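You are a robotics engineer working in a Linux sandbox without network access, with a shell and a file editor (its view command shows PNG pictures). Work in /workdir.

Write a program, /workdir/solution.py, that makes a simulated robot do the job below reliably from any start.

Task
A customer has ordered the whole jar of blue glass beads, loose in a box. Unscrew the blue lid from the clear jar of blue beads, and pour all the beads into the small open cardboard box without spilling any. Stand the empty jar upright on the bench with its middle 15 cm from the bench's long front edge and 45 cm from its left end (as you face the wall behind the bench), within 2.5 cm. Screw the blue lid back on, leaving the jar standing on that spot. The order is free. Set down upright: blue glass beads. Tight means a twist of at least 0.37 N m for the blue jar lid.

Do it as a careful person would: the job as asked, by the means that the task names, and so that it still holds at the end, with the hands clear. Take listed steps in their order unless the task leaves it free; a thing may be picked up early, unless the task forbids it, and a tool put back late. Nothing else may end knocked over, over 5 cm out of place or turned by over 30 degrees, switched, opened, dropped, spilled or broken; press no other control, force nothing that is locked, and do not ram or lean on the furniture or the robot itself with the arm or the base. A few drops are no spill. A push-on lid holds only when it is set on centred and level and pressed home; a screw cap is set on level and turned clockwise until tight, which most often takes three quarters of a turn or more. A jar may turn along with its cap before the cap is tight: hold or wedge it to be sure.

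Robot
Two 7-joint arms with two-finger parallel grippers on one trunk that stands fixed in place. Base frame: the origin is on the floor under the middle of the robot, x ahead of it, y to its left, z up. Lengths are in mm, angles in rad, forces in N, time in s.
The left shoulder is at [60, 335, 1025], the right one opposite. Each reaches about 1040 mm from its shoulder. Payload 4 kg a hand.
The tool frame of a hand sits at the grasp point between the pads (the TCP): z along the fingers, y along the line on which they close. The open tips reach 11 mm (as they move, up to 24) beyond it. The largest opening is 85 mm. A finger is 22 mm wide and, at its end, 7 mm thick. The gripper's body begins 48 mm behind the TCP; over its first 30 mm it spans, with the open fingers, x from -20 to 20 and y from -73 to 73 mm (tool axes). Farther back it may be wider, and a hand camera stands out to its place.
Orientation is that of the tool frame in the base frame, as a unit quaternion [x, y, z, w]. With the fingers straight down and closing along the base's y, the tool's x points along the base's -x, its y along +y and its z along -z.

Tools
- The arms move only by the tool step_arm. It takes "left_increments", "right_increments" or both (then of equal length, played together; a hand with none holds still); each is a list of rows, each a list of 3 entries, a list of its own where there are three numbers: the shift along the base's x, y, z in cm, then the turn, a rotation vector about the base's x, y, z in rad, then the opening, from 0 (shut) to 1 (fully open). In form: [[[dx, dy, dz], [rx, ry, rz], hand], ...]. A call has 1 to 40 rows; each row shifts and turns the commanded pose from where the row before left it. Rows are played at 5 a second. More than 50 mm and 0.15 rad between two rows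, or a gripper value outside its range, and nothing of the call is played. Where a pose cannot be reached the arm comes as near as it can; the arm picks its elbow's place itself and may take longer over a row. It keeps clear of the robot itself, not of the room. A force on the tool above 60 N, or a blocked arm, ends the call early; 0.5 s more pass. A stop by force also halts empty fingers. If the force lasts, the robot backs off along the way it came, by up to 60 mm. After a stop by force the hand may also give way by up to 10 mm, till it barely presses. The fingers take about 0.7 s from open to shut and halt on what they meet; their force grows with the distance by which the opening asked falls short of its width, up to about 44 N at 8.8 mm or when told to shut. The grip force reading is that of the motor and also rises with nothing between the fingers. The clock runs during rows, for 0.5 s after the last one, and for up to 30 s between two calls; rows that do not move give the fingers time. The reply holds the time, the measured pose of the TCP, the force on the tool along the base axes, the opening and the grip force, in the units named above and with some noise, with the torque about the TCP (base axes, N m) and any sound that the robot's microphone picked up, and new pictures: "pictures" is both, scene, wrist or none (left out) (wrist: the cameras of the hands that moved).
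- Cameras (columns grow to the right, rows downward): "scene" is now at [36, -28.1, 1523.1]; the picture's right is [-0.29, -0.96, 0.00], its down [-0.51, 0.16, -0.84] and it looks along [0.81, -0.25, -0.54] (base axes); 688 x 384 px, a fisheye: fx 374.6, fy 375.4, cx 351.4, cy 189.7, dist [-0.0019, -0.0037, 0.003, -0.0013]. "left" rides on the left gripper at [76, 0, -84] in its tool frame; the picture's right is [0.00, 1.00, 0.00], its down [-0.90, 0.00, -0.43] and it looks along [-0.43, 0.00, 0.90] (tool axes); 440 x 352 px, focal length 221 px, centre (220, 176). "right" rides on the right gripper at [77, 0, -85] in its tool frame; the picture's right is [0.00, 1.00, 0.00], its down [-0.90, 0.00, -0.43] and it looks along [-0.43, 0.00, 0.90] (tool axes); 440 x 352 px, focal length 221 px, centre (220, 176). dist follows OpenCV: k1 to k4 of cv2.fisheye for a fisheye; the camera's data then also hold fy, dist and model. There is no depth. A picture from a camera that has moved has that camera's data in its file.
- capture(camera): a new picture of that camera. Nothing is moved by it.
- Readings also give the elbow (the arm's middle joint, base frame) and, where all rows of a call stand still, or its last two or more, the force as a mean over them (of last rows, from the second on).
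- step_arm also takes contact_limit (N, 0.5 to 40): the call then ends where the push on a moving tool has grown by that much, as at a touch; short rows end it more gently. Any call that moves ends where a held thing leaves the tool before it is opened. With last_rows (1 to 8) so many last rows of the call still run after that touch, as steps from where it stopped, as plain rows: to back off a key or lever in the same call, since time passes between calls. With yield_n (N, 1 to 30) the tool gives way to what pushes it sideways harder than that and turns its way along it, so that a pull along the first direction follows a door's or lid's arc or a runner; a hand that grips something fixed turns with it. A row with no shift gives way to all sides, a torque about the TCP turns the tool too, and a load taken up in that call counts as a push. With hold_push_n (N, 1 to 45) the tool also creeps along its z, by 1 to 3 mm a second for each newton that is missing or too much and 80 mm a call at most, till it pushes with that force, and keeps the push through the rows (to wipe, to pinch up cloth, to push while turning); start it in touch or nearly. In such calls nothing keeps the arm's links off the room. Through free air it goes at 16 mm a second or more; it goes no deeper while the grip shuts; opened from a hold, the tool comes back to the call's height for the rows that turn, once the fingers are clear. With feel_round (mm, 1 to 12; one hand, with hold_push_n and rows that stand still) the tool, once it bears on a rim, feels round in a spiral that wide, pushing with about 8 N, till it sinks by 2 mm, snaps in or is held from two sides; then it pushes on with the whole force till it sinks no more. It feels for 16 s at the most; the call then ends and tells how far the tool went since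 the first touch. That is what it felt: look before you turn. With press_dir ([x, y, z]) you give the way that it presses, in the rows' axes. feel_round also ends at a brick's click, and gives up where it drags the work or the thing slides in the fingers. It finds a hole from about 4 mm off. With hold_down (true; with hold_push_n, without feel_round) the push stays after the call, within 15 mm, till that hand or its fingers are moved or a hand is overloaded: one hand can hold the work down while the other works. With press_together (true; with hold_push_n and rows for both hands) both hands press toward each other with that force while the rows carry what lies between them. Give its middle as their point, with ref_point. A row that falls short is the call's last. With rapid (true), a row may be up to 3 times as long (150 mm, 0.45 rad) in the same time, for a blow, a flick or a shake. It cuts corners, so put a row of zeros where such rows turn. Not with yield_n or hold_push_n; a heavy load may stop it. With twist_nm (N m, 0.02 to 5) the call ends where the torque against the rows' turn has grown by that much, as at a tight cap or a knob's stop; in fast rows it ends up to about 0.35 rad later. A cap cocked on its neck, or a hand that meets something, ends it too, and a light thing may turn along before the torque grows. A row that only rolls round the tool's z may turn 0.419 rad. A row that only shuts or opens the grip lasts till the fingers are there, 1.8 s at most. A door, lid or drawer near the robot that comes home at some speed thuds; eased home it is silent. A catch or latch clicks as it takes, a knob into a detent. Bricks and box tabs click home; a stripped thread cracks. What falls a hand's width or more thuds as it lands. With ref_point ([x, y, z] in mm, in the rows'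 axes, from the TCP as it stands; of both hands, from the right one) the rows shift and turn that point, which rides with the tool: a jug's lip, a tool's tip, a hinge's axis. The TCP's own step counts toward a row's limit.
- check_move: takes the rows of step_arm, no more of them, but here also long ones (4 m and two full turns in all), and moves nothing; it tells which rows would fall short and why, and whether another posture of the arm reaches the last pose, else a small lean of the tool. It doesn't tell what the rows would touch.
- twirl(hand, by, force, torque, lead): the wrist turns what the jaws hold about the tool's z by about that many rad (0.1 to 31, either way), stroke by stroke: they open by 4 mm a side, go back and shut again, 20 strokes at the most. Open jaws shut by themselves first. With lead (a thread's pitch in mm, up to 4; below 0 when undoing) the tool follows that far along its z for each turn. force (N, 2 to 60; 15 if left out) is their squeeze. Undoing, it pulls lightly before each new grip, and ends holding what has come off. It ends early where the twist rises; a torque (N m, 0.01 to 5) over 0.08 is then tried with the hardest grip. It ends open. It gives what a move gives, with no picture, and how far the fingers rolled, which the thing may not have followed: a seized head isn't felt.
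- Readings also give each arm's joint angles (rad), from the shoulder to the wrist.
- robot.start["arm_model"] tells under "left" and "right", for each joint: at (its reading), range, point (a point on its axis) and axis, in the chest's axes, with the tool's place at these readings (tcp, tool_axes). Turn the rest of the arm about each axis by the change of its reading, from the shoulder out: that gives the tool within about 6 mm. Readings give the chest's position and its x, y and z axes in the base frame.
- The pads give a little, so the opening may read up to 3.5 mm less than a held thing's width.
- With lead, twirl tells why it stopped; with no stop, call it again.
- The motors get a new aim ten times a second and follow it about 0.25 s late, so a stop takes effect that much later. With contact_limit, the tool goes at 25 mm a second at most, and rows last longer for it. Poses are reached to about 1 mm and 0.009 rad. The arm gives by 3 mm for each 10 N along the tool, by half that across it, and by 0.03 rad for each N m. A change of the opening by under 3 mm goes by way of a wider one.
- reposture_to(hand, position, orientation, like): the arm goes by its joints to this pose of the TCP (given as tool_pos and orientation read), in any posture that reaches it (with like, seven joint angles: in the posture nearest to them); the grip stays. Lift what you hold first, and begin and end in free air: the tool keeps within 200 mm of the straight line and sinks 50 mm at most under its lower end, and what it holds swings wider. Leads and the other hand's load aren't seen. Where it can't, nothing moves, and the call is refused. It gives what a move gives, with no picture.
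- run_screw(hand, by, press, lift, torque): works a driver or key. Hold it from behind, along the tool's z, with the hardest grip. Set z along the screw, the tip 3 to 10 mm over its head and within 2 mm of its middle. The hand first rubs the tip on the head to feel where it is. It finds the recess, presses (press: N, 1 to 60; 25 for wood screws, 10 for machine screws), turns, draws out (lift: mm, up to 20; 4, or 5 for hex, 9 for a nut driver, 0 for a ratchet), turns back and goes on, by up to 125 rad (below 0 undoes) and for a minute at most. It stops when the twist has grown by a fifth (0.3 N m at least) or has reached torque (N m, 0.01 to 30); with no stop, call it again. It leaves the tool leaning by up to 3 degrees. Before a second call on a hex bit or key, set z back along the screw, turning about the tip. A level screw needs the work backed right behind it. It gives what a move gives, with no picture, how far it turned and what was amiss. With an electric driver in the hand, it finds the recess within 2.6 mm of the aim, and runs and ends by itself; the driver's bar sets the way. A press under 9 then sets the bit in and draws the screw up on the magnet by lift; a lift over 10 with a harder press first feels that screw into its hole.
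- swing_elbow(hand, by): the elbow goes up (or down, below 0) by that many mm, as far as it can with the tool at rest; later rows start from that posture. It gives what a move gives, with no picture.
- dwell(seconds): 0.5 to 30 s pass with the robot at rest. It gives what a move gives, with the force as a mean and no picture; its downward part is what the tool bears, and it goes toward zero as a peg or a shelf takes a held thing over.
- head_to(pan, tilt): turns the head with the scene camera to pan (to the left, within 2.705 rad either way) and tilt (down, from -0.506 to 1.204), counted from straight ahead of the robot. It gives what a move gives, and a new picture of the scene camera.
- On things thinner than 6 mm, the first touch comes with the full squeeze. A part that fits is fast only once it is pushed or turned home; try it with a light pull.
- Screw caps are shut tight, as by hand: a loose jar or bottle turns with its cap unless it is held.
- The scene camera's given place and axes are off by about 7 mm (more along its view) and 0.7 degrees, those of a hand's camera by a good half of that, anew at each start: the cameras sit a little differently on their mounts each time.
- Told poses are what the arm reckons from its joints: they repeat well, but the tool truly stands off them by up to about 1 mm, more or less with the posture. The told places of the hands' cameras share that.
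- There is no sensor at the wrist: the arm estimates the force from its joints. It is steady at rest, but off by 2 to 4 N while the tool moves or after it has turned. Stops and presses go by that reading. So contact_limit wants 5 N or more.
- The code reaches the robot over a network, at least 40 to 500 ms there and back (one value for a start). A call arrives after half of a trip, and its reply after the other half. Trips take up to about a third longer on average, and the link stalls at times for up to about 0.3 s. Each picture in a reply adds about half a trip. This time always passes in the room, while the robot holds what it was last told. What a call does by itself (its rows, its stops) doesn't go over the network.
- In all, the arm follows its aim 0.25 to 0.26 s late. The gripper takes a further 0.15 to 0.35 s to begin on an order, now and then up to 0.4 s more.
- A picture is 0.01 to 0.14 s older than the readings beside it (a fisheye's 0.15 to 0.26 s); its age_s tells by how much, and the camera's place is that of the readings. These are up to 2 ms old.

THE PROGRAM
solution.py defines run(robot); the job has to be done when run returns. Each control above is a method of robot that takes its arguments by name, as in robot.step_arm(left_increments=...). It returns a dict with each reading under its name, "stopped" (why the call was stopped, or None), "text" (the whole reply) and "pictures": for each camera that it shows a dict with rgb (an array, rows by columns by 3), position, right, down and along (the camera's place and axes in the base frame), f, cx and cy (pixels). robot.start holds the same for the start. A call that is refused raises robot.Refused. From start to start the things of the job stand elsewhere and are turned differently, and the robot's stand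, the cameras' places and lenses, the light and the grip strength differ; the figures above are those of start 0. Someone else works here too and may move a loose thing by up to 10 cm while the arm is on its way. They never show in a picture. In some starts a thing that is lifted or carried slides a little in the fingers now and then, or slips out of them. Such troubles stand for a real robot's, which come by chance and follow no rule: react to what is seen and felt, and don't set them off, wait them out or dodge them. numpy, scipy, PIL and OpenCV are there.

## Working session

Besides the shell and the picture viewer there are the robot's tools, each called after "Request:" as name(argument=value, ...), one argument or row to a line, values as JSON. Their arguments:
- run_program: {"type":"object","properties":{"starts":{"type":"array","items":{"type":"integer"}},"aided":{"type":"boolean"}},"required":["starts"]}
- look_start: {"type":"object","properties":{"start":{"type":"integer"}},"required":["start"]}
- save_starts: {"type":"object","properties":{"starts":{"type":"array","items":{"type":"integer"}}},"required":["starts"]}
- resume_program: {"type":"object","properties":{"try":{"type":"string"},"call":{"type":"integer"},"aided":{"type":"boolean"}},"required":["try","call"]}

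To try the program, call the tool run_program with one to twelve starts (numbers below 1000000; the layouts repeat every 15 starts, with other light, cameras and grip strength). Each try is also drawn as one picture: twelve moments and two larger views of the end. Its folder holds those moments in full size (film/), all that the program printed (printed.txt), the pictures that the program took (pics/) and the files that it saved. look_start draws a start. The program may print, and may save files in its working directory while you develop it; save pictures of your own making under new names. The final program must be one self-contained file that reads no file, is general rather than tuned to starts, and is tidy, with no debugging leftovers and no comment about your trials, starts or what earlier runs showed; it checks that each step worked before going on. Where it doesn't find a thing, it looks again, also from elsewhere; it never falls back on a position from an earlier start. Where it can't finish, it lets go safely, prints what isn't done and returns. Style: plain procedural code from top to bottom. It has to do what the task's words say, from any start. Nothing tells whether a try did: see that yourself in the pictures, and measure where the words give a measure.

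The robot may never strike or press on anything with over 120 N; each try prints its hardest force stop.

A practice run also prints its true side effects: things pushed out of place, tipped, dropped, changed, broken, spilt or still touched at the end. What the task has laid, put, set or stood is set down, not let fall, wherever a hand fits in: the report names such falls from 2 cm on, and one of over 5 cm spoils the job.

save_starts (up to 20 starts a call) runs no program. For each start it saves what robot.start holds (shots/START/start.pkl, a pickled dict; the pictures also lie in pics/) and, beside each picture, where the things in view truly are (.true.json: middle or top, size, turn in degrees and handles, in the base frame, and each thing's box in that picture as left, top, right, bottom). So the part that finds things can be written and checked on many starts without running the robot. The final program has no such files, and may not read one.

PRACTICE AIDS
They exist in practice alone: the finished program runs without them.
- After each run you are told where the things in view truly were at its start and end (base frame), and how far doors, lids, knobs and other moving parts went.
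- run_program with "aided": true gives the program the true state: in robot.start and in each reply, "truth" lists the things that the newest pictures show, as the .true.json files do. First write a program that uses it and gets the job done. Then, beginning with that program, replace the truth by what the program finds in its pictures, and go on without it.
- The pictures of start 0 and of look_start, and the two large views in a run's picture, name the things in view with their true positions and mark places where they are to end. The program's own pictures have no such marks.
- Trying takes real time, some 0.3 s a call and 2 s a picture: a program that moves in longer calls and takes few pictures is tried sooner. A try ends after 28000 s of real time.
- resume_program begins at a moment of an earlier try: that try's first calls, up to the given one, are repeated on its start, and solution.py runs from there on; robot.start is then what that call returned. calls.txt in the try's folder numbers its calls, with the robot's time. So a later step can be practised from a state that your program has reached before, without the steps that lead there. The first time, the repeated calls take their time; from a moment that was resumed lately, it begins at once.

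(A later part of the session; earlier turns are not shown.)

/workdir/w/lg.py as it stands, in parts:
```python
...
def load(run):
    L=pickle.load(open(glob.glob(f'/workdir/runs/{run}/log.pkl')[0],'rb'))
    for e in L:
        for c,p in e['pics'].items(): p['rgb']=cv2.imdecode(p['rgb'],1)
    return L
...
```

```bash
cd /workdir; ls w runs; cat w/consts.py w/geo.py w/per.py
```

```text
runs:
002_start1
003_start0
004_start0
005_start0
006_start0
007_start0
008_start1
008_start4
009_start15
009_start17
009_start18
009_start20
009_start21
009_start22
009_start23
009_start24
009_start26
009_start27
009_start28
009_start29

w:
a.png
consts.py
e1.py
e2.py
e3.py
e4.py
e5.py
geo.py
kin.py
lg.py
lib0.py
m0.png
m1.png
mont.py
p1.py
p2.py
per.py
shim.py
t_box.py
import cv2
import numpy as np
from scipy.optimize import minimize
from scipy.spatial.transform import Rotation

BENCH = 760.0
JAR_RADIUS, JAR_HEIGHT = 28.0, 93.0
LID_RADIUS, LID_HEIGHT, LID_TOP = 23.5, 15.0, 96.4
RING_RADIUS, RING_LEVEL = 21.0, 77.0
BOX_HALF, BOX_HEIGHT = 46.5, 30.0
UP = np.array([0.0, 0.0, 1.0])


def camera_axes(picture):
    return np.array([picture["right"], picture["down"], picture["along"]], float)


def project(picture, points):
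    """Pixels of points in the base frame; NaN for those behind the camera."""
    p = (np.asarray(points, float) - picture["position"]) @ camera_axes(picture).T
    flat = p[..., :2] / np.where(p[..., 2:] > 5, p[..., 2:], np.nan)
    if picture.get("model") == "fisheye":
        r = np.maximum(np.linalg.norm(flat, axis=-1, keepdims=True), 1e-9)
        a = np.arctan(r)
        flat = flat * a * (1 + sum(k * a ** (2 * i + 2) for i, k in enumerate(picture["dist"]))) / r
    return flat * [picture["f"], picture.get("fy", picture["f"])] + [picture["cx"] - 0.5, picture["cy"] - 0.5]


def sample(image, pixels):
    """Values of a float image at the pixels, NaN outside it."""
    grid = np.nan_to_num(pixels, nan=-9).astype(np.float32).reshape(-1, pixels.shape[-2], 2)
    parts = [cv2.remap(image, grid[i:i + 30000], None, cv2.INTER_LINEAR, borderValue=(np.nan,) * 4)
             for i in range(0, len(grid), 30000)]
    return np.concatenate(parts).reshape(pixels.shape[:-1] + image.shape[2:])


def plan_view(picture, image, height, xs, ys):
    """The image as it lies on a level plane; rows follow xs and columns ys."""
    x, y = np.meshgrid(xs, ys, indexing="ij")
    return sample(image, project(picture, np.dstack([x, y, np.full_like(x, height)])))


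def unit(vector):
    return vector / np.linalg.norm(vector, axis=-1, keepdims=True)


def heading(yaw):
    return np.array([np.cos(yaw), np.sin(yaw), 0.0])


def smooth(picture, sigma=0.7):
    return cv2.GaussianBlur(picture["rgb"].astype(np.float32), (0, 0), sigma)


def blueness(picture):
    """1 where the picture has the strong blue of the lid and the beads, 0 elsewhere."""
    r, g, b = smooth(picture).transpose(2, 0, 1)
    return np.clip(((b - np.maximum(r, g)) / (b + 20) - 0.08) / 0.2, 0, 1)


def own_hand(picture, holding=False):
    """The part of a hand camera's picture that its fingers, and a held jar, may cover."""
    mask = np.zeros(picture["rgb"].shape[:2], np.uint8)
    if picture.get("model") != "fisheye":
        cv2.fillPoly(mask, [np.array([[0, 275], [85, 245], [120, 192], [320, 192], [355, 245], [440, 275],
                                      [440, 352], [0, 352]])], 1)
        if holding:
            mask[120:, 145:295] = 1
    return mask > 0


def find_corner(picture):
    """The bench's front left corner and the yaw of its ends, from where its warm wood stops."""
    r, g, b = smooth(picture).transpose(2, 0, 1)
    warm = np.where(own_hand(picture), np.nan, np.clip((r - b) / (r + 10), 0.1, 0.7)).astype(np.float32)
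    origin = np.r_[picture["position"][:2], 0.0]
    xs, ys = np.arange(-150, 450, 2.0), np.arange(-400, 600, 2.0)
    best = (0.0, None, None)
    for yaw in np.radians(np.arange(-10, 10.1, 1.0)):
        turn = Rotation.from_rotvec(yaw * UP).as_matrix()
        turned = dict(picture, position=(picture["position"] - origin) @ turn,
                      **{k: picture[k] @ turn for k in ("right", "down", "along")})
        view = plan_view(turned, warm, BENCH, xs, ys)
        front = run_mean(np.roll(view, -3, 0) - np.roll(view, 3, 0), (1, 140), (0, 139), 30)
        end = run_mean(np.roll(view, 3, 1) - np.roll(view, -3, 1), (90, 1), (0, 0), 30)
        sharp = run_mean(np.roll(view, -1, 0) - np.roll(view, 1, 0), (1, 140), (0, 139), 30)
        sharp += run_mean(np.roll(view, 1, 1) - np.roll(view, -1, 1), (90, 1), (0, 0), 30)
        score = np.minimum(front, end) + 0.25 * (front + end) + 0.25 * sharp
        i, j = np.unravel_index(np.argmax(score), score.shape)
        if score[i, j] > best[0] and min(front[i, j], end[i, j]) > 0.07:
            best = (score[i, j], (origin + turn @ [xs[i], ys[j], 0])[:2], yaw)
    return best


def run_mean(values, shape, anchor, least):
    """Mean of the known values in a window that starts at each cell; 0 where too few are known."""
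    known = np.isfinite(values).astype(np.float32)
    total, count = (cv2.boxFilter(v, -1, shape[::-1], anchor=anchor[::-1], normalize=False,
                                  borderType=cv2.BORDER_CONSTANT) for v in (np.nan_to_num(values), known))
    return np.where(count >= least, total / np.maximum(count, 1), 0)


def match_box(picture, centre, reach, yaws, step, holding=False):
    """The best fit of the box's square rim near a point: score, weakest side, middle and yaw."""
    rgb = smooth(picture, 0.6) + 8
    r, g, b = rgb.transpose(2, 0, 1)
    brown = ((r > g) & (g > b) & (r > 1.25 * b)).astype(np.float32)
    layers = np.dstack([np.log(r + g + b), (r - b) / r, brown])
    layers[own_hand(picture, holding)] = np.nan
    centre = np.array([centre[0], centre[1], 0.0])
    half, length = int(round(BOX_HALF / step)), int(80 / step) // 2 * 2 + 1
    pixel = np.linalg.norm(centre + (BENCH + BOX_HEIGHT) * UP - picture["position"]) / picture["f"]
    gap = int(round(max(3.5, 2.2 * pixel) / step))
    cells = int(reach / step)
    span = step * np.arange(-cells - half - gap, cells + half + gap + 1)
    inner = slice(half + gap, -half - gap)
    best = (0.0, 0.0, None, None)
    for yaw in yaws:
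        turn = Rotation.from_rotvec(yaw * UP).as_matrix()
        turned = dict(picture, position=(picture["position"] - centre) @ turn,
                      **{k: picture[k] @ turn for k in ("right", "down", "along")})
        light, warm, card = plan_view(turned, layers, BENCH + BOX_HEIGHT, span, span).transpose(2, 0, 1)
        sides, seen = [], []
        for axis, shape in enumerate(((1, length), (length, 1))):
            def along(values, shape=shape):
                return run_mean(values, shape, (shape[0] // 2, shape[1] // 2), 20 / step)
            before, after = (along(light - np.roll(light, s, axis)) for s in (gap, -gap))
            tint = np.abs(along(np.roll(warm, gap, axis) - np.roll(warm, -gap, axis)))
            share = along(np.isfinite(light).astype(np.float32))
            for sign, inside, outside in ((1, before, after), (-1, after, before)):
                edge = np.clip(inside, 0, 0.3) + 0.5 * np.clip(outside, -0.1, 0.3) + 0.5 * np.minimum(tint, 0.12)
                sides.append(np.roll(edge, -sign * half, axis)[inner, inner])
                seen.append(np.roll(share, -sign * half, axis)[inner, inner])
        sides, seen = np.maximum(sides, 0), np.array(seen)
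        floor, middle = (length - 4, length - 4), (length // 2 - 2, length // 2 - 2)
        level = run_mean(warm, floor, middle, 10)
        spread = np.sqrt(np.maximum(run_mean(warm ** 2, floor, middle, 10) - level ** 2, 0))
        plain = np.clip(1.6 - spread / 0.06, 0, 1) * run_mean(card, floor, middle, 10)
        score = (seen * np.sqrt(sides)).mean(0) * plain[inner, inner]
        i, j = np.unravel_index(np.argmax(score), score.shape)
        if score[i, j] > best[0]:
            clear = seen[:, i, j] > 0.3
            weakest = sides[clear, i, j].min() if clear[:2].any() and clear[2:].any() else 0.0
            best = (score[i, j], weakest, (centre + turn @ [span[inner][i], span[inner][j], 0])[:2], yaw)
    return best


def find_box(picture, centre, reach, holding=False):
    """The middle and yaw of the open box within reach of a point, or None."""
    _, _, middle, yaw = match_box(picture, centre, reach, np.radians(np.arange(0, 90, 4)), 2.0, holding)
    if middle is None:
        return None
    score, weakest, middle, yaw = match_box(picture, middle, 6, yaw + np.radians(np.arange(-4, 5)), 0.775, holding)
    return score, weakest, middle, yaw
```

```bash
cd /workdir; cat w/p1.py; cat w/shim.py w/lg.py w/t_box.py; cat w/p2.py
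```

```text
import cv2
import numpy as np
from scipy.spatial.transform import Rotation

UP = np.array([0, 0, 1.0])
S = {"aim": {}, "grip": {"left": 1.0, "right": 1.0}, "true": {}}

def note(r):
    S["now"] = r
    for x in r.get("truth", []) or []: S["true"][x["name"]] = x
    return r
def true(n): return np.array(S["true"][n]["centre"], float)
def pose(h):
    return np.array(S["now"][h + "_tool_pos"], float), Rotation.from_quat(S["now"][h + "_orientation"]).as_matrix()
def axes(yaw, pitch, roll=0.0):
    z = np.array([np.cos(yaw) * np.cos(pitch), np.sin(yaw) * np.cos(pitch), -np.sin(pitch)])
    y = np.array([np.sin(yaw), -np.cos(yaw), 0])
    return np.c_[np.cross(y, z), y, z] @ Rotation.from_rotvec([0, 0, roll]).as_matrix()
def follow(h, poses, rest=1, **kw):
    rows = []; p, r = S["aim"][h]
    for P, R in poses:
        rows.append([((P - p) / 10).tolist(), Rotation.from_matrix(R @ r.T).as_rotvec().tolist(), S["grip"][h]]); p, r = P, R
    rows += [[[0, 0, 0], [0, 0, 0], S["grip"][h]]] * rest
    S["aim"][h] = (p, r)
    for i in range(0, len(rows), 40):
        rep = note(S["robot"].step_arm(**{h + "_increments": rows[i:i + 40]}, **kw))
        if rep["stopped"]:
            S["aim"][h] = pose(h)
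            if "force" not in rep["stopped"]:
                look("right"); look("left"); look("scene"); note(S["robot"].dwell(seconds=2)); look("right"); look("left"); look("scene")
                raise RuntimeError("stop")
            break
    return rep
def glide(h, P=None, R=None, v=25, w=0.1, **kw):
    p, r = S["aim"][h]
    P = p if P is None else np.array(P, float); R = r if R is None else R
    d = P - p; rv = Rotation.from_matrix(R @ r.T).as_rotvec()
    n = max(1, int(np.ceil(max(np.linalg.norm(d) / v, np.linalg.norm(rv) / w))))
    return follow(h, [(p + d * k / n, Rotation.from_rotvec(rv * k / n).as_matrix() @ r) for k in range(1, n + 1)], **kw)
def grip(h, g):
    S["grip"][h] = g
    return follow(h, [], rest=2)
def look(c): return note({**S["now"], **S["robot"].capture(camera=c)})
def reposture(h, P, R, like):
    note(S["robot"].reposture_to(hand=h, position=[float(x) for x in P], orientation=Rotation.from_matrix(R).as_quat().tolist(), like=like))
    S["aim"][h] = (np.array(P, float), R)
def bearing(p): return np.arctan2(p[1] + 335, p[0] - 60)
def roll_to(a):
    p, r = S["aim"]["left"]
    j = S["now"]["left_joint angles"][6]
    cur = Rotation.from_matrix(axes(0, np.pi / 2).T @ r).as_rotvec()[2]
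    cur += 2 * np.pi * round((j - cur) / 2 / np.pi)
    n = int(abs(a - cur) / 0.3) + 1
    follow("left", [(p, r @ Rotation.from_rotvec([0, 0, (a - cur) * k / n]).as_matrix()) for k in range(1, n + 1)])
def pour_pose(B, yaw, pitch, th, hg, back=20):
    R = axes(yaw, pitch, th); a = R[:, 0]
    d = -UP + a[2] * a; d /= np.linalg.norm(d)
    lip = (93 - hg) * a + 19 * d
    pts = [(x, 28 * np.cos(t), 28 * np.sin(t)) for x in (-hg, 72 - hg) for t in np.linspace(0, 6.28, 16)]
    pts += [(93 - hg, 21 * np.cos(t), 21 * np.sin(t)) for t in np.linspace(0, 6.28, 16)]
    pts += [(x, y * s, z) for s in (-1, 1) for x, y, z in ((11, 36, 20), (-11, 36, 20), (14, 50, -25), (-14, 50, -25), (20, 70, -50), (-20, 70, -50), (53, 40, -78), (-53, 40, -78), (95, 18, -70))]
    low = (np.array(pts) @ R.T)[:, 2].min()
    P = np.array([B[0], B[1], 0]) - back * axes(yaw, 0)[:, 1] - lip; P[2] = 795 - low
    return P, R
def survey():
    reposture("left", [540, 370, 1050], axes(0, 0.96), [0, 0.5, 0, 1.5, 0, 0.6, 0])
    reposture("right", [540, -130, 1050], axes(0, 0.96), [0.5, 0.5, 0, 1.5, -0.5, 0.6, 0])
    look("left"); look("right")
    note(S["robot"].head_to(pan=0.1, tilt=0.75))
def take():
    for back, up in ((130, 30), (70, 0), (35, 0), (0, 0)):
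        for _ in range(4):
            J = true("blue bead jar"); R = axes(bearing(J), 0.44)
            glide("right", np.r_[J[:2], 813 + up] - R[:, 2] * back, R, v=25 if back > 50 else 12); look("right")
            if np.linalg.norm(true("blue bead jar") - J) < 5: break
            print("MOVED"); glide("right", np.r_[J[:2], 843] - R[:, 2] * 130)
    grip("right", 0); look("right")
def carry(W):
    p, r = S["aim"]["right"]
    glide("right", p + 14 * UP, v=6); look("right")
    glide("right", np.r_[W[:2], 827], axes(bearing(W), 0.44), v=15); look("right")
    glide("right", np.r_[W[:2], 812], v=4, contact_limit=10)
    grip("right", 1); look("right")
def level(W):
    glide("right", np.r_[W[:2], 817], axes(bearing(W), 0)); look("right")
    grip("right", 0); look("right")
def unscrew(W):
    S["grip"]["left"] = 0.8
    glide("left", np.r_[W[:2] + [-20, 30], 940], axes(0, np.pi / 2), v=30); look("left")
    J = true("blue bead jar")
    glide("left", np.r_[J[:2], 900]); roll_to(1.57); look("left"); roll_to(-1.57); look("left"); roll_to(0.8); look("left")
    glide("left", np.r_[J[:2], 863], v=8, contact_limit=8); look("left"); look("right")
    note(S["robot"].twirl(hand="left", by=-12, force=30, lead=-3)); S["aim"]["left"] = pose("left"); S["grip"]["left"] = 0
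    look("left"); look("right")
    glide("left", np.r_[J[:2], 908], v=8); look("left"); look("right")
    roll_to(0); look("left")
    glide("left", np.r_[W[:2] + [0, 130], 908], v=20); glide("left", np.r_[W[:2] + [0, 130], 795], v=20); look("left"); look("right")
def pour(W):
    p, r = S["aim"]["right"]
    glide("right", p + 14 * UP, v=6); look("right")
    B = true("gift box"); yaw = bearing(B)
    P, R = pour_pose(B, yaw, 0.4, 0.35, 57)
    glide("right", np.r_[P[:2] + [0, 110], 856], axes(bearing(P + [0, 110, 0]), 0.2), v=18); look("right"); look("scene")
    for th in (20, 35, 50, 65, 80):
        B = true("gift box"); yaw = bearing(B)
        glide("right", *pour_pose(B, yaw, 0.4, np.radians(th), 57), v=15); look("right")
    B = true("gift box")
    for a, b in ((80, 96), (96, 120), (120, 150)):
        follow("right", [pour_pose(B, yaw, 0.4, t, 57) for t in np.radians(np.arange(a + 2, b + 1, 2 if a < 90 else 1.25))], rest=3); look("right")
    follow("right", [pour_pose(B, yaw, 0.4, t, 57) for t in np.radians(np.arange(145, 19, -5))]); look("right")
    glide("right", np.r_[P[:2] + [0, 110], 856], axes(bearing(P + [0, 110, 0]), 0), v=18); look("right")
    glide("right", np.r_[W[:2], 831], axes(bearing(W), 0), v=18); look("right")
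    glide("right", np.r_[W[:2], 816], v=4, contact_limit=10); look("right")
    grip("right", 0.85); look("right"); glide("right", np.r_[W[:2], 817]); grip("right", 0); look("right")
def screw(W):
    look("left")
    glide("left", np.r_[W[:2] + [0, 130], 908], v=20)
    J = true("blue bead jar")
    glide("left", np.r_[J[:2], 908], v=20); look("left"); look("right")
    glide("left", np.r_[J[:2], 885], v=8); look("left"); look("right")
    glide("left", np.r_[J[:2], 873], v=3, contact_limit=8)
    follow("left", [], rest=10, hold_push_n=6); look("right")
    note(S["robot"].twirl(hand="left", by=12, force=30, lead=3, torque=0.7)); S["aim"]["left"] = pose("left"); S["grip"]["left"] = 0.8
    look("left"); look("right")
    glide("left", np.r_[J[:2], 908], v=10); look("left"); look("right")
    glide("left", np.r_[J[:2] + [-80, 100], 1000], v=30); roll_to(0); look("right")
def run(robot):
    S["robot"] = robot; note(robot.start)
    for h in ("left", "right"): S["aim"][h] = pose(h)
    survey()
    st = np.array(S["true"]["bench front strip"]["top"]); front = st[0] - 130; goal = st[:2] + [20, 500]
    W = np.array([min(front + 100, 757), 290.0])
    take(); carry(W); level(W); unscrew(W); pour(W); screw(W)
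    grip("right", 1); look("right"); glide("right", np.r_[W, 813], axes(bearing(W), 0.44)); look("right"); grip("right", 0)
    carry(goal)
    p, r = S["aim"]["right"]
    glide("right", p - 70 * r[:, 2], v=15); look("right")
    glide("right", [540, -130, 1050], axes(0, 0.96), v=35); glide("left", [540, 370, 1050], axes(0, 0.96), v=35)
    look("left"); look("right"); look("scene")


# ---------------------------------------------------------------- development logging
import pickle as _pk
_inner = run
class _Log:
    def __init__(s, robot):
        s.r = robot; s.start = robot.start; s.Refused = robot.Refused; s.n = 0; s.log = []; s.f = open('log.txt', 'a'); globals()['dbg'] = lambda *a: (s.f.write('   ' + ' '.join(str(np.round(x, 2)) if isinstance(x, (np.ndarray, float)) else str(x) for x in a) + '\n'), s.f.flush())
        s.rec('start', {}, robot.start)
    def rec(s, name, kw, r):
        import traceback
        where = '>'.join(f.name for f in traceback.extract_stack() if f.filename == __file__ and f.name not in ('rec', 'call', 'run', '__init__', 'follow'))
        tr = {}
        for x in r.get('truth', []) or []:
            if x['name'] in ('blue bead jar', 'blue jar lid', 'gift box', 'bench front strip'): tr[x['name']] = x
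        hands = [h for h in ('left', 'right') if h + '_increments' in kw or kw.get('hand') == h]
        line = f"#{s.n} {r.get('t')} {name} {where} " + ' '.join(f'{k}={v}' for k, v in kw.items() if 'increments' not in k and k not in ('pictures', 'orientation', 'like', 'position', 'hand'))
        for h in hands:
            if h + '_tool_pos' in r: line += f" | {h[0]} {r[h+'_tool_pos']} F{r[h+'_ft_force']} w{r[h+'_grip_width']}/{r[h+'_grip_force']}"
        if r.get('stopped'): line += ' STOP ' + r['stopped']
        for l in r.get('text', '').split('\n'):
            if not l.startswith(('t:', 'chest', 'head', 'left', 'right', 'stopped', 'pictures')) and l.strip() and name != 'capture': line += ' ; ' + l[:200]
        for k, n in (('blue bead jar', 'J'), ('blue jar lid', 'L'), ('gift box', 'B')):
            if k in tr: line += f" {n}{[int(v) for v in tr[k]['centre']]}/{int(tr[k]['yaw'])}/{tr[k]['tilt']}"
        s.f.write(line + '\n'); s.f.flush()
        s.log.append(dict(n=s.n, name=name, where=where, truth=tr, pics=r.get('pictures') or {}, r={k: v for k, v in r.items() if k not in ('pictures', 'truth', 'arm_model')}))
        s.n += 1
    def __getattr__(s, name):
        def call(**kw):
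            r = getattr(s.r, name)(**kw); s.rec(name, kw, r); return r
        return call
def run(robot):
    L = _Log(robot)
    try: _inner(L)
    finally:
        for e in L.log:
            e['pics'] = {c: {**p, 'rgb': cv2.imencode('.png', np.ascontiguousarray(p['rgb']))[1]} for c, p in e['pics'].items()}
        _pk.dump(L.log, open('log.pkl', 'wb'))

import pickle,cv2,numpy as np,glob,sys
def load(run):
    L=pickle.load(open(glob.glob(f'/workdir/runs/{run}/log.pkl')[0],'rb'))
    for e in L:
        for c,p in e['pics'].items(): p['rgb']=cv2.imdecode(p['rgb'],1)
    return L
def show(ims,cols,sc=1,out='/workdir/w/a.png'):
    o=[]
    for t,im in ims:
        W,H=int(440*sc),int(352*sc)
        if im.ndim==2: im=np.dstack([im]*3)
        s=min(W/im.shape[1],H/im.shape[0]); im=cv2.resize(np.ascontiguousarray(im[:,:,::-1]),None,fx=s,fy=s,interpolation=cv2.INTER_CUBIC if s>1 else cv2.INTER_AREA)
        c=np.zeros((H,W,3),np.uint8); c[:im.shape[0],:im.shape[1]]=im[:H,:W]
        cv2.putText(c,str(t),(3,14),0,0.5,(0,255,255),1); o.append(c)
    while len(o)%cols: o.append(o[0]*0)
    cv2.imwrite(out,np.vstack([np.hstack(o[i:i+cols]) for i in range(0,len(o),cols)]))
if __name__=='__main__':
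    L=load(sys.argv[1]); ns=[int(x) for x in sys.argv[4:]]
    show([(f"{e['n']} {c}",p['rgb']) for e in L if e['n'] in ns for c,p in e['pics'].items()],int(sys.argv[2]),float(sys.argv[3]))
import sys,os,time; sys.path.insert(0,'/workdir/w')
from lg import *
for f in ('consts','geo','per'): exec(open(f'/workdir/w/{f}.py').read())
np.set_printoptions(precision=1,suppress=True,linewidth=200)
for r in sorted(glob.glob('/workdir/runs/009*')):
    L=load(os.path.basename(r)); t=L[-1]['truth']; B=np.array(t['gift box']['centre'][:2])
    st=[e['truth']['bench front strip']['top'] for e in L if 'bench front strip' in e['truth']][0]; C=np.array([st[0]-130,st[1]+950])
    o=r[-2:]
    for n in (3,7):
        s,c,y=find_corner(L[n]['pics']['left']); o+=f' C{s:.2f}{c-C if c is not None else None}{np.degrees(y or 0):.0f}'
    for n,c0,re,h in ((4,(C[0]+150,-130),400,0),(9,B+[5,5],110,0),(18,B+[5,5],110,1),(20,B+[5,5],110,1)):
        t0=time.time(); x=find_box(L[n]['pics']['right'],c0,re,h)
        o+=f' | {x[0]:.2f} {x[1]:.2f} {x[2]-B}' if x else ' | none'
    print(o)
import cv2
import numpy as np
from scipy.spatial.transform import Rotation

UP = np.array([0, 0, 1.0])
S = {"aim": {}, "grip": {"left": 1.0, "right": 1.0}, "true": {}}

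def note(r):
    S["now"] = r
    for x in r.get("truth", []) or []: S["true"][x["name"]] = x
    return r
def true(n): return np.array(S["true"][n]["centre"], float)
def pose(h):
    return np.array(S["now"][h + "_tool_pos"], float), Rotation.from_quat(S["now"][h + "_orientation"]).as_matrix()
def axes(yaw, pitch, roll=0.0):
    z = np.array([np.cos(yaw) * np.cos(pitch), np.sin(yaw) * np.cos(pitch), -np.sin(pitch)])
    y = np.array([np.sin(yaw), -np.cos(yaw), 0])
    return np.c_[np.cross(y, z), y, z] @ Rotation.from_rotvec([0, 0, roll]).as_matrix()
def follow(h, poses, rest=1, **kw):
    rows = []; p, r = S["aim"][h]
    for P, R in poses:
        rows.append([((P - p) / 10).tolist(), Rotation.from_matrix(R @ r.T).as_rotvec().tolist(), S["grip"][h]]); p, r = P, R
    rows += [[[0, 0, 0], [0, 0, 0], S["grip"][h]]] * rest
    S["aim"][h] = (p, r)
    for i in range(0, len(rows), 40):
        rep = note(S["robot"].step_arm(**{h + "_increments": rows[i:i + 40]}, **kw))
        if rep["stopped"]:
            S["aim"][h] = pose(h)
            if "force" not in rep["stopped"]:
                look("right"); look("left"); look("scene"); note(S["robot"].dwell(seconds=2)); look("right"); look("left"); look("scene")
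                raise RuntimeError("stop")
            break
    return rep
def glide(h, P=None, R=None, v=25, w=0.1, **kw):
    p, r = S["aim"][h]
    P = p if P is None else np.array(P, float); R = r if R is None else R
    d = P - p; rv = Rotation.from_matrix(R @ r.T).as_rotvec()
    n = max(1, int(np.ceil(max(np.linalg.norm(d) / v, np.linalg.norm(rv) / w))))
    return follow(h, [(p + d * k / n, Rotation.from_rotvec(rv * k / n).as_matrix() @ r) for k in range(1, n + 1)], **kw)
def grip(h, g):
    S["grip"][h] = g
    return follow(h, [], rest=2)
def look(c): return note({**S["now"], **S["robot"].capture(camera=c)})
def reposture(h, P, R, like):
    note(S["robot"].reposture_to(hand=h, position=[float(x) for x in P], orientation=Rotation.from_matrix(R).as_quat().tolist(), like=like))
    S["aim"][h] = (np.array(P, float), R)
def bearing(p): return np.arctan2(p[1] + 335, p[0] - 60)
def roll_to(a):
    p, r = S["aim"]["left"]
    j = S["now"]["left_joint angles"][6]
    cur = Rotation.from_matrix(axes(0, np.pi / 2).T @ r).as_rotvec()[2]
    cur += 2 * np.pi * round((j - cur) / 2 / np.pi)
    n = int(abs(a - cur) / 0.3) + 1
    follow("left", [(p, r @ Rotation.from_rotvec([0, 0, (a - cur) * k / n]).as_matrix()) for k in range(1, n + 1)])
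def pour_pose(B, yaw, pitch, th, hg, back=20):
    R = axes(yaw, pitch, th); a = R[:, 0]
    d = -UP + a[2] * a; d /= np.linalg.norm(d)
    lip = (93 - hg) * a + 19 * d
    pts = [(x, 28 * np.cos(t), 28 * np.sin(t)) for x in (-hg, 72 - hg) for t in np.linspace(0, 6.28, 16)]
    pts += [(93 - hg, 21 * np.cos(t), 21 * np.sin(t)) for t in np.linspace(0, 6.28, 16)]
    pts += [(x, y * s, z) for s in (-1, 1) for x, y, z in ((11, 36, 20), (-11, 36, 20), (14, 50, -25), (-14, 50, -25), (20, 70, -50), (-20, 70, -50), (53, 40, -78), (-53, 40, -78), (95, 18, -70))]
    low = (np.array(pts) @ R.T)[:, 2].min()
    P = np.array([B[0], B[1], 0]) - back * axes(yaw, 0)[:, 1] - lip; P[2] = 795 - low
    return P, R

def run(robot):
    S["robot"] = robot; note(robot.start)
    for h in ("left", "right"): S["aim"][h] = pose(h)
    reposture("left", [540, 370, 1060], axes(0, 0.8), [0, 0.5, 0, 1.5, 0, 0.6, 0])
    reposture("right", [540, -130, 1060], axes(0, 0.8), [0.5, 0.5, 0, 1.5, -0.5, 0.6, 0])
    look("left"); look("right")
    note(robot.head_to(pan=0.0, tilt=0.75))
    st = np.array(S["true"]["bench front strip"]["top"]); front = st[0] - 130; left = st[1] + 950
    glide("left", [front + 10, left - 110, 1000], axes(0, 1.12), v=45, w=0.14); look("left")
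    B = true("gift box"); R = axes(bearing(B), 0.8)
    glide("right", B - R[:, 2] * 190 + [0, 0, 40], R, v=45, w=0.14); look("right")
    for back, up in ((130, 30), (70, 0), (35, 0)):
        J = true("blue bead jar"); R = axes(bearing(J), 0.52)
        glide("right", np.r_[J[:2], 805 + up] - R[:, 2] * back, R, v=40, w=0.14); look("right")
    glide("right", np.r_[J[:2], 860] - R[:, 2] * 130, R, v=40)
    S["grip"]["right"] = 0.65
    B = true("gift box"); yaw = bearing(B)
    for th in (35, 55):
        P, R = pour_pose(B, yaw, 0.4, np.radians(th), 45)
        glide("right", P + [0, 0, 20], R, v=40, w=0.14); look("right")
```

```bash
cd /workdir; python3 w/lg.py 008_start4 4 0.8 $(seq 0 30); cat runs/008_start1/calls.txt | head -5; ls runs/008_start1; python3 - <<'E'
import sys; sys.path.insert(0,'w')
from lg import *
L=load('008_start1')
for e in L:
    r=e['r']
    print(e['n'],e['name'],e['where'],list(e['pics']),r.get('t'),r.get('right_tool_pos'),r.get('left_tool_pos'))
E
```

```text
1 8.3 s reposture_to
2 18.1 s reposture_to
3 18.1 s capture
4 18.3 s capture
5 19.5 s head_to
calls.txt
film
film.png
log.pkl
pics
printed.txt
solution.py
0 start  ['scene', 'right', 'left'] 0.0 [419.7, -188.1, 1076.1] [487.7, 240.0, 1071.5]
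1 reposture_to survey>reposture [] 8.3 [419.7, -188.0, 1076.1] [540.0, 370.6, 1050.2]
2 reposture_to survey>reposture [] 18.1 [539.7, -130.0, 1049.4] [540.0, 370.4, 1050.1]
3 capture survey>look ['left'] None None None
4 capture survey>look ['right'] None None None
5 head_to survey ['scene'] 19.5 [539.6, -130.0, 1050.2] [540.0, 370.4, 1050.1]
6 step_arm take>glide [] 22.1 [610.2, 13.3, 898.8] [540.0, 370.4, 1050.2]
7 capture take>look ['right'] None None None
8 step_arm take>glide [] 23.9 [656.1, 42.5, 842.6] [540.0, 370.5, 1050.2]
9 capture take>look ['right'] None None None
10 step_arm take>glide [] 25.4 [682.9, 59.3, 828.0] [540.0, 370.4, 1050.2]
11 capture take>look ['right'] None None None
12 step_arm take>glide [] 26.9 [709.2, 76.6, 813.1] [540.0, 370.5, 1050.2]
13 capture take>look ['right'] None None None
14 step_arm take>grip [] 29.1 [709.2, 76.4, 813.1] [540.0, 370.4, 1050.1]
15 capture take>look ['right'] None None None
16 step_arm carry>glide [] 30.7 [709.9, 75.9, 827.4] [540.0, 370.4, 1050.1]
17 capture carry>look ['right'] None None None
18 step_arm carry>glide [] 34.6 [750.6, 290.2, 827.5] [540.1, 370.4, 1050.1]
19 capture carry>look ['right'] None None None
20 step_arm carry>glide [] 36.4 [749.9, 290.6, 813.1] [540.0, 370.4, 1050.1]
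21 step_arm carry>grip [] 38.0 [750.0, 290.6, 812.1] [540.0, 370.4, 1050.1]
22 capture carry>look ['right'] None None None
23 step_arm level>glide [] 39.9 [750.4, 290.6, 817.7] [540.0, 370.4, 1050.1]
24 capture level>look ['right'] None None None
25 step_arm level>grip [] 42.1 [750.2, 290.5, 817.1] [540.0, 370.4, 1050.1]
26 capture level>look ['right'] None None None
27 step_arm unscrew>glide [] 44.9 [750.1, 290.6, 817.1] [730.6, 320.0, 939.8]
28 capture unscrew>look ['left'] None None None
29 step_arm unscrew>glide [] 46.5 [750.2, 290.4, 817.1] [750.5, 291.0, 899.6]
30 step_arm unscrew>roll_to [] 48.8 [750.2, 290.4, 817.1] [750.5, 291.5, 900.1]
31 capture unscrew>look ['left'] None None None
32 step_arm unscrew>roll_to [] 52.7 [750.3, 290.5, 817.1] [750.3, 291.1, 899.8]
33 capture unscrew>look ['left'] None None None
34 step_arm unscrew>roll_to [] 55.8 [750.2, 290.5, 817.1] [750.4, 291.5, 900.1]
35 capture unscrew>look ['left'] None None None
36 step_arm unscrew>glide [] 58.2 [750.2, 290.5, 817.1] [750.4, 291.2, 862.3]
37 capture unscrew>look ['left'] None None None
38 capture unscrew>look ['right'] None None None
39 twirl unscrew [] 94.6 [750.0, 290.6, 817.4] [749.9, 290.9, 872.2]
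40 capture unscrew>look ['left'] None None None
41 capture unscrew>look ['right'] None None None
42 step_arm unscrew>glide [] 96.7 [750.0, 290.5, 817.4] [750.3, 290.7, 908.9]
43 capture unscrew>look ['left'] None None None
44 capture unscrew>look ['right'] None None None
45 step_arm unscrew>roll_to [] 100.4 [750.1, 290.6, 817.5] [750.1, 291.0, 908.9]
46 capture unscrew>look ['left'] None None None
47 step_arm unscrew>glide [] 102.7 [750.0, 290.7, 817.5] [749.4, 418.9, 908.2]
48 step_arm unscrew>glide [] 104.7 [750.0, 290.6, 817.4] [749.9, 420.0, 795.6]
49 capture unscrew>look ['left'] None None None
50 capture unscrew>look ['right'] None None None
51 step_arm pour>glide [] 106.4 [750.0, 290.4, 831.1] [749.9, 419.9, 795.7]
52 capture pour>look ['right'] None None None
53 step_arm pour>glide [] 110.2 [755.8, 53.8, 857.0] [749.9, 419.8, 795.7]
54 capture pour>look ['right'] None None None
55 capture pour>look ['scene'] None None None
56 step_arm pour>glide [] 112.9 [755.4, -56.3, 858.7] [750.0, 419.7, 795.8]
57 capture pour>look ['right'] None None None
58 step_arm pour>glide [] 114.4 [759.3, -44.8, 857.0] [749.9, 419.9, 795.8]
59 capture pour>look ['right'] None None None
60 step_arm pour>glide [] 115.9 [763.2, -38.0, 851.9] [749.9, 419.9, 795.8]
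61 capture pour>look ['right'] None None None
62 step_arm pour>glide [] 117.8 [767.1, -34.7, 843.4] [749.9, 419.8, 795.7]
63 capture pour>look ['right'] None None None
64 step_arm pour>glide [] 119.3 [772.3, -35.2, 842.8] [749.9, 419.9, 795.8]
65 capture pour>look ['right'] None None None
66 step_arm pour [] 122.3 [777.5, -37.8, 841.9] [749.9, 419.9, 795.7]
67 capture pour>look ['right'] None None None
68 step_arm pour [] 127.4 [785.6, -48.1, 841.4] [749.9, 419.8, 795.7]
69 capture pour>look ['right'] None None None
70 step_arm pour [] 133.5 [788.7, -64.6, 852.3] [749.9, 419.8, 795.7]
71 capture pour>look ['right'] None None None
72 step_arm pour [] 139.7 [756.6, -56.2, 859.1] [749.9, 419.8, 795.8]
73 capture pour>look ['right'] None None None
74 step_arm pour>glide [] 142.0 [756.2, 53.4, 856.5] [749.9, 419.9, 795.8]
75 capture pour>look ['right'] None None None
76 step_arm pour>glide [] 145.8 [750.8, 290.3, 831.9] [749.9, 419.9, 795.9]
77 capture pour>look ['right'] None None None
78 step_arm pour>glide [] 147.5 [750.8, 290.3, 817.1] [749.9, 419.8, 795.8]
79 capture pour>look ['right'] None None None
80 step_arm pour>grip [] 149.0 [751.3, 289.9, 816.3] [749.9, 419.8, 795.8]
81 capture pour>look ['right'] None None None
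82 step_arm pour>glide [] 150.2 [751.0, 290.0, 817.6] [749.9, 419.8, 795.8]
83 step_arm pour>grip [] 152.1 [751.0, 289.9, 817.7] [749.9, 419.8, 795.8]
84 capture pour>look ['right'] None None None
85 capture screw>look ['left'] None None None
86 step_arm screw>glide [] 154.3 [750.9, 289.9, 817.7] [749.5, 419.2, 908.9]
87 step_arm screw>glide [] 156.5 [750.9, 289.9, 817.7] [750.7, 290.3, 908.3]
88 capture screw>look ['left'] None None None
89 capture screw>look ['right'] None None None
90 step_arm screw>glide [] 158.3 [751.0, 289.9, 817.7] [750.4, 291.0, 885.4]
91 capture screw>look ['left'] None None None
92 capture screw>look ['right'] None None None
93 step_arm screw>glide [] 160.2 [751.0, 289.9, 817.7] [750.8, 290.4, 873.2]
94 step_arm screw [] 162.8 [750.8, 290.0, 817.7] [751.1, 290.8, 861.9]
95 capture screw>look ['right'] None None None
96 twirl screw [] 193.5 [751.0, 289.9, 817.7] [750.7, 290.1, 859.7]
97 capture screw>look ['left'] None None None
98 capture screw>look ['right'] None None None
99 step_arm screw>glide [] 195.6 [750.9, 289.9, 817.7] [751.0, 291.4, 908.4]
100 capture screw>look ['left'] None None None
101 capture screw>look ['right'] None None None
102 step_arm screw>glide [] 197.9 [750.9, 290.0, 817.7] [671.8, 391.9, 1000.2]
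103 step_arm screw>roll_to [] 199.1 [750.9, 290.0, 817.7] [671.9, 391.1, 1000.3]
104 capture screw>look ['right'] None None None
105 step_arm grip [] 200.8 [750.9, 290.0, 817.7] [671.9, 391.4, 999.9]
106 capture look ['right'] None None None
107 step_arm glide [] 202.9 [750.8, 290.0, 814.1] [671.9, 391.4, 1000.2]
108 capture look ['right'] None None None
109 step_arm grip [] 205.1 [750.6, 289.9, 813.6] [671.9, 391.4, 1000.0]
110 step_arm carry>glide [] 206.5 [751.4, 290.4, 828.3] [671.9, 391.4, 999.9]
111 capture carry>look ['right'] None None None
112 step_arm carry>glide [] 209.5 [800.9, 150.3, 827.7] [671.9, 391.4, 1000.0]
113 capture carry>look ['right'] None None None
114 step_arm carry>glide [] 211.2 [801.1, 150.6, 813.6] [671.8, 391.4, 1000.0]
115 step_arm carry>grip [] 212.8 [800.8, 150.1, 812.7] [671.9, 391.4, 1000.0]
116 capture carry>look ['right'] None None None
117 step_arm glide [] 214.7 [747.9, 115.4, 842.5] [671.8, 391.4, 999.8]
118 capture look ['right'] None None None
119 step_arm glide [] 217.8 [541.0, -130.1, 1050.4] [671.9, 391.2, 999.9]
120 step_arm glide [] 220.1 [540.9, -129.9, 1050.4] [540.8, 370.2, 1049.5]
121 capture look ['left'] None None None
122 capture look ['right'] None None None
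123 capture look ['scene'] None None None
```

View /workdir/w/a.png

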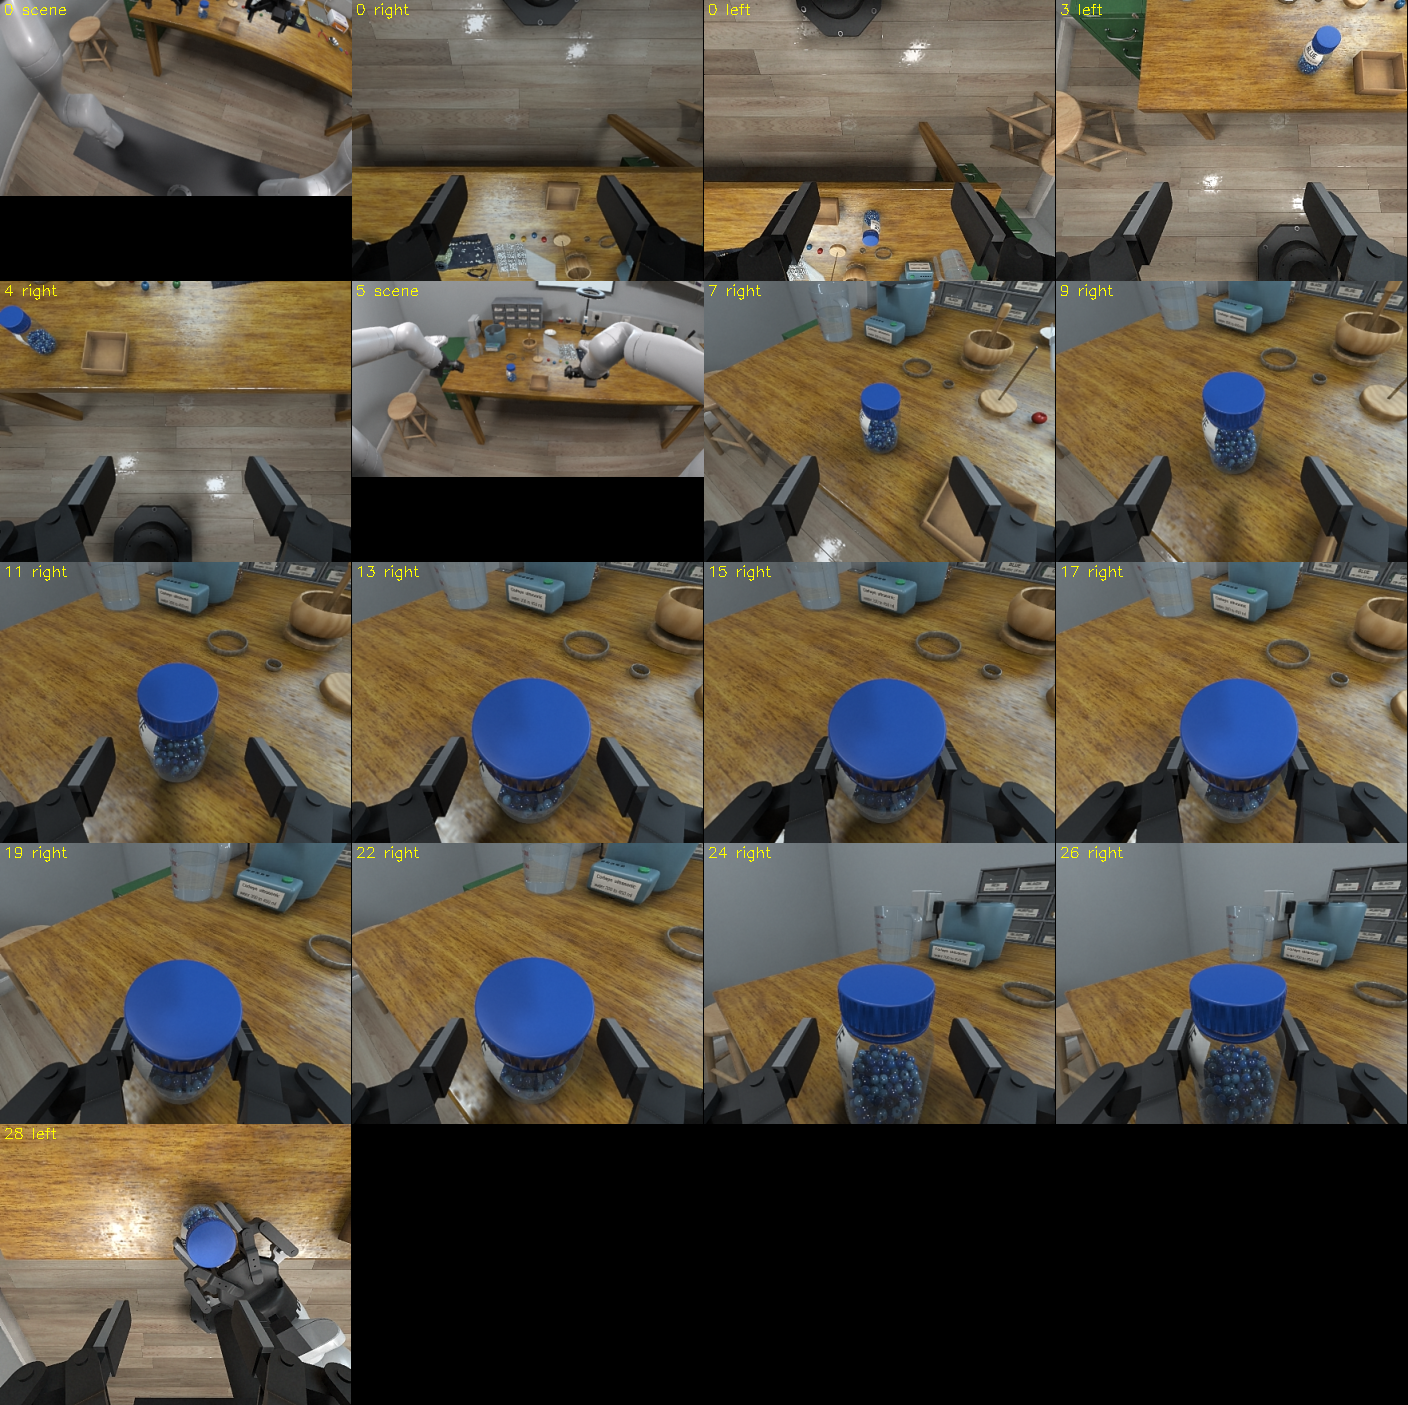

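```bash
cd /workdir; python3 w/lg.py 008_start1 4 0.8 31 33 35 37 38 40 41 43 44 46 49 50 52 54 57 59 61 63 65 67; cp w/a.png w/m0.png; python3 w/lg.py 008_start1 4 0.8 69 71 73 75 77 79 81 84 88 89 91 92 95 97 98 100 101 104 116 118; cp w/a.png w/m1.png
```

```text
(no output)
```

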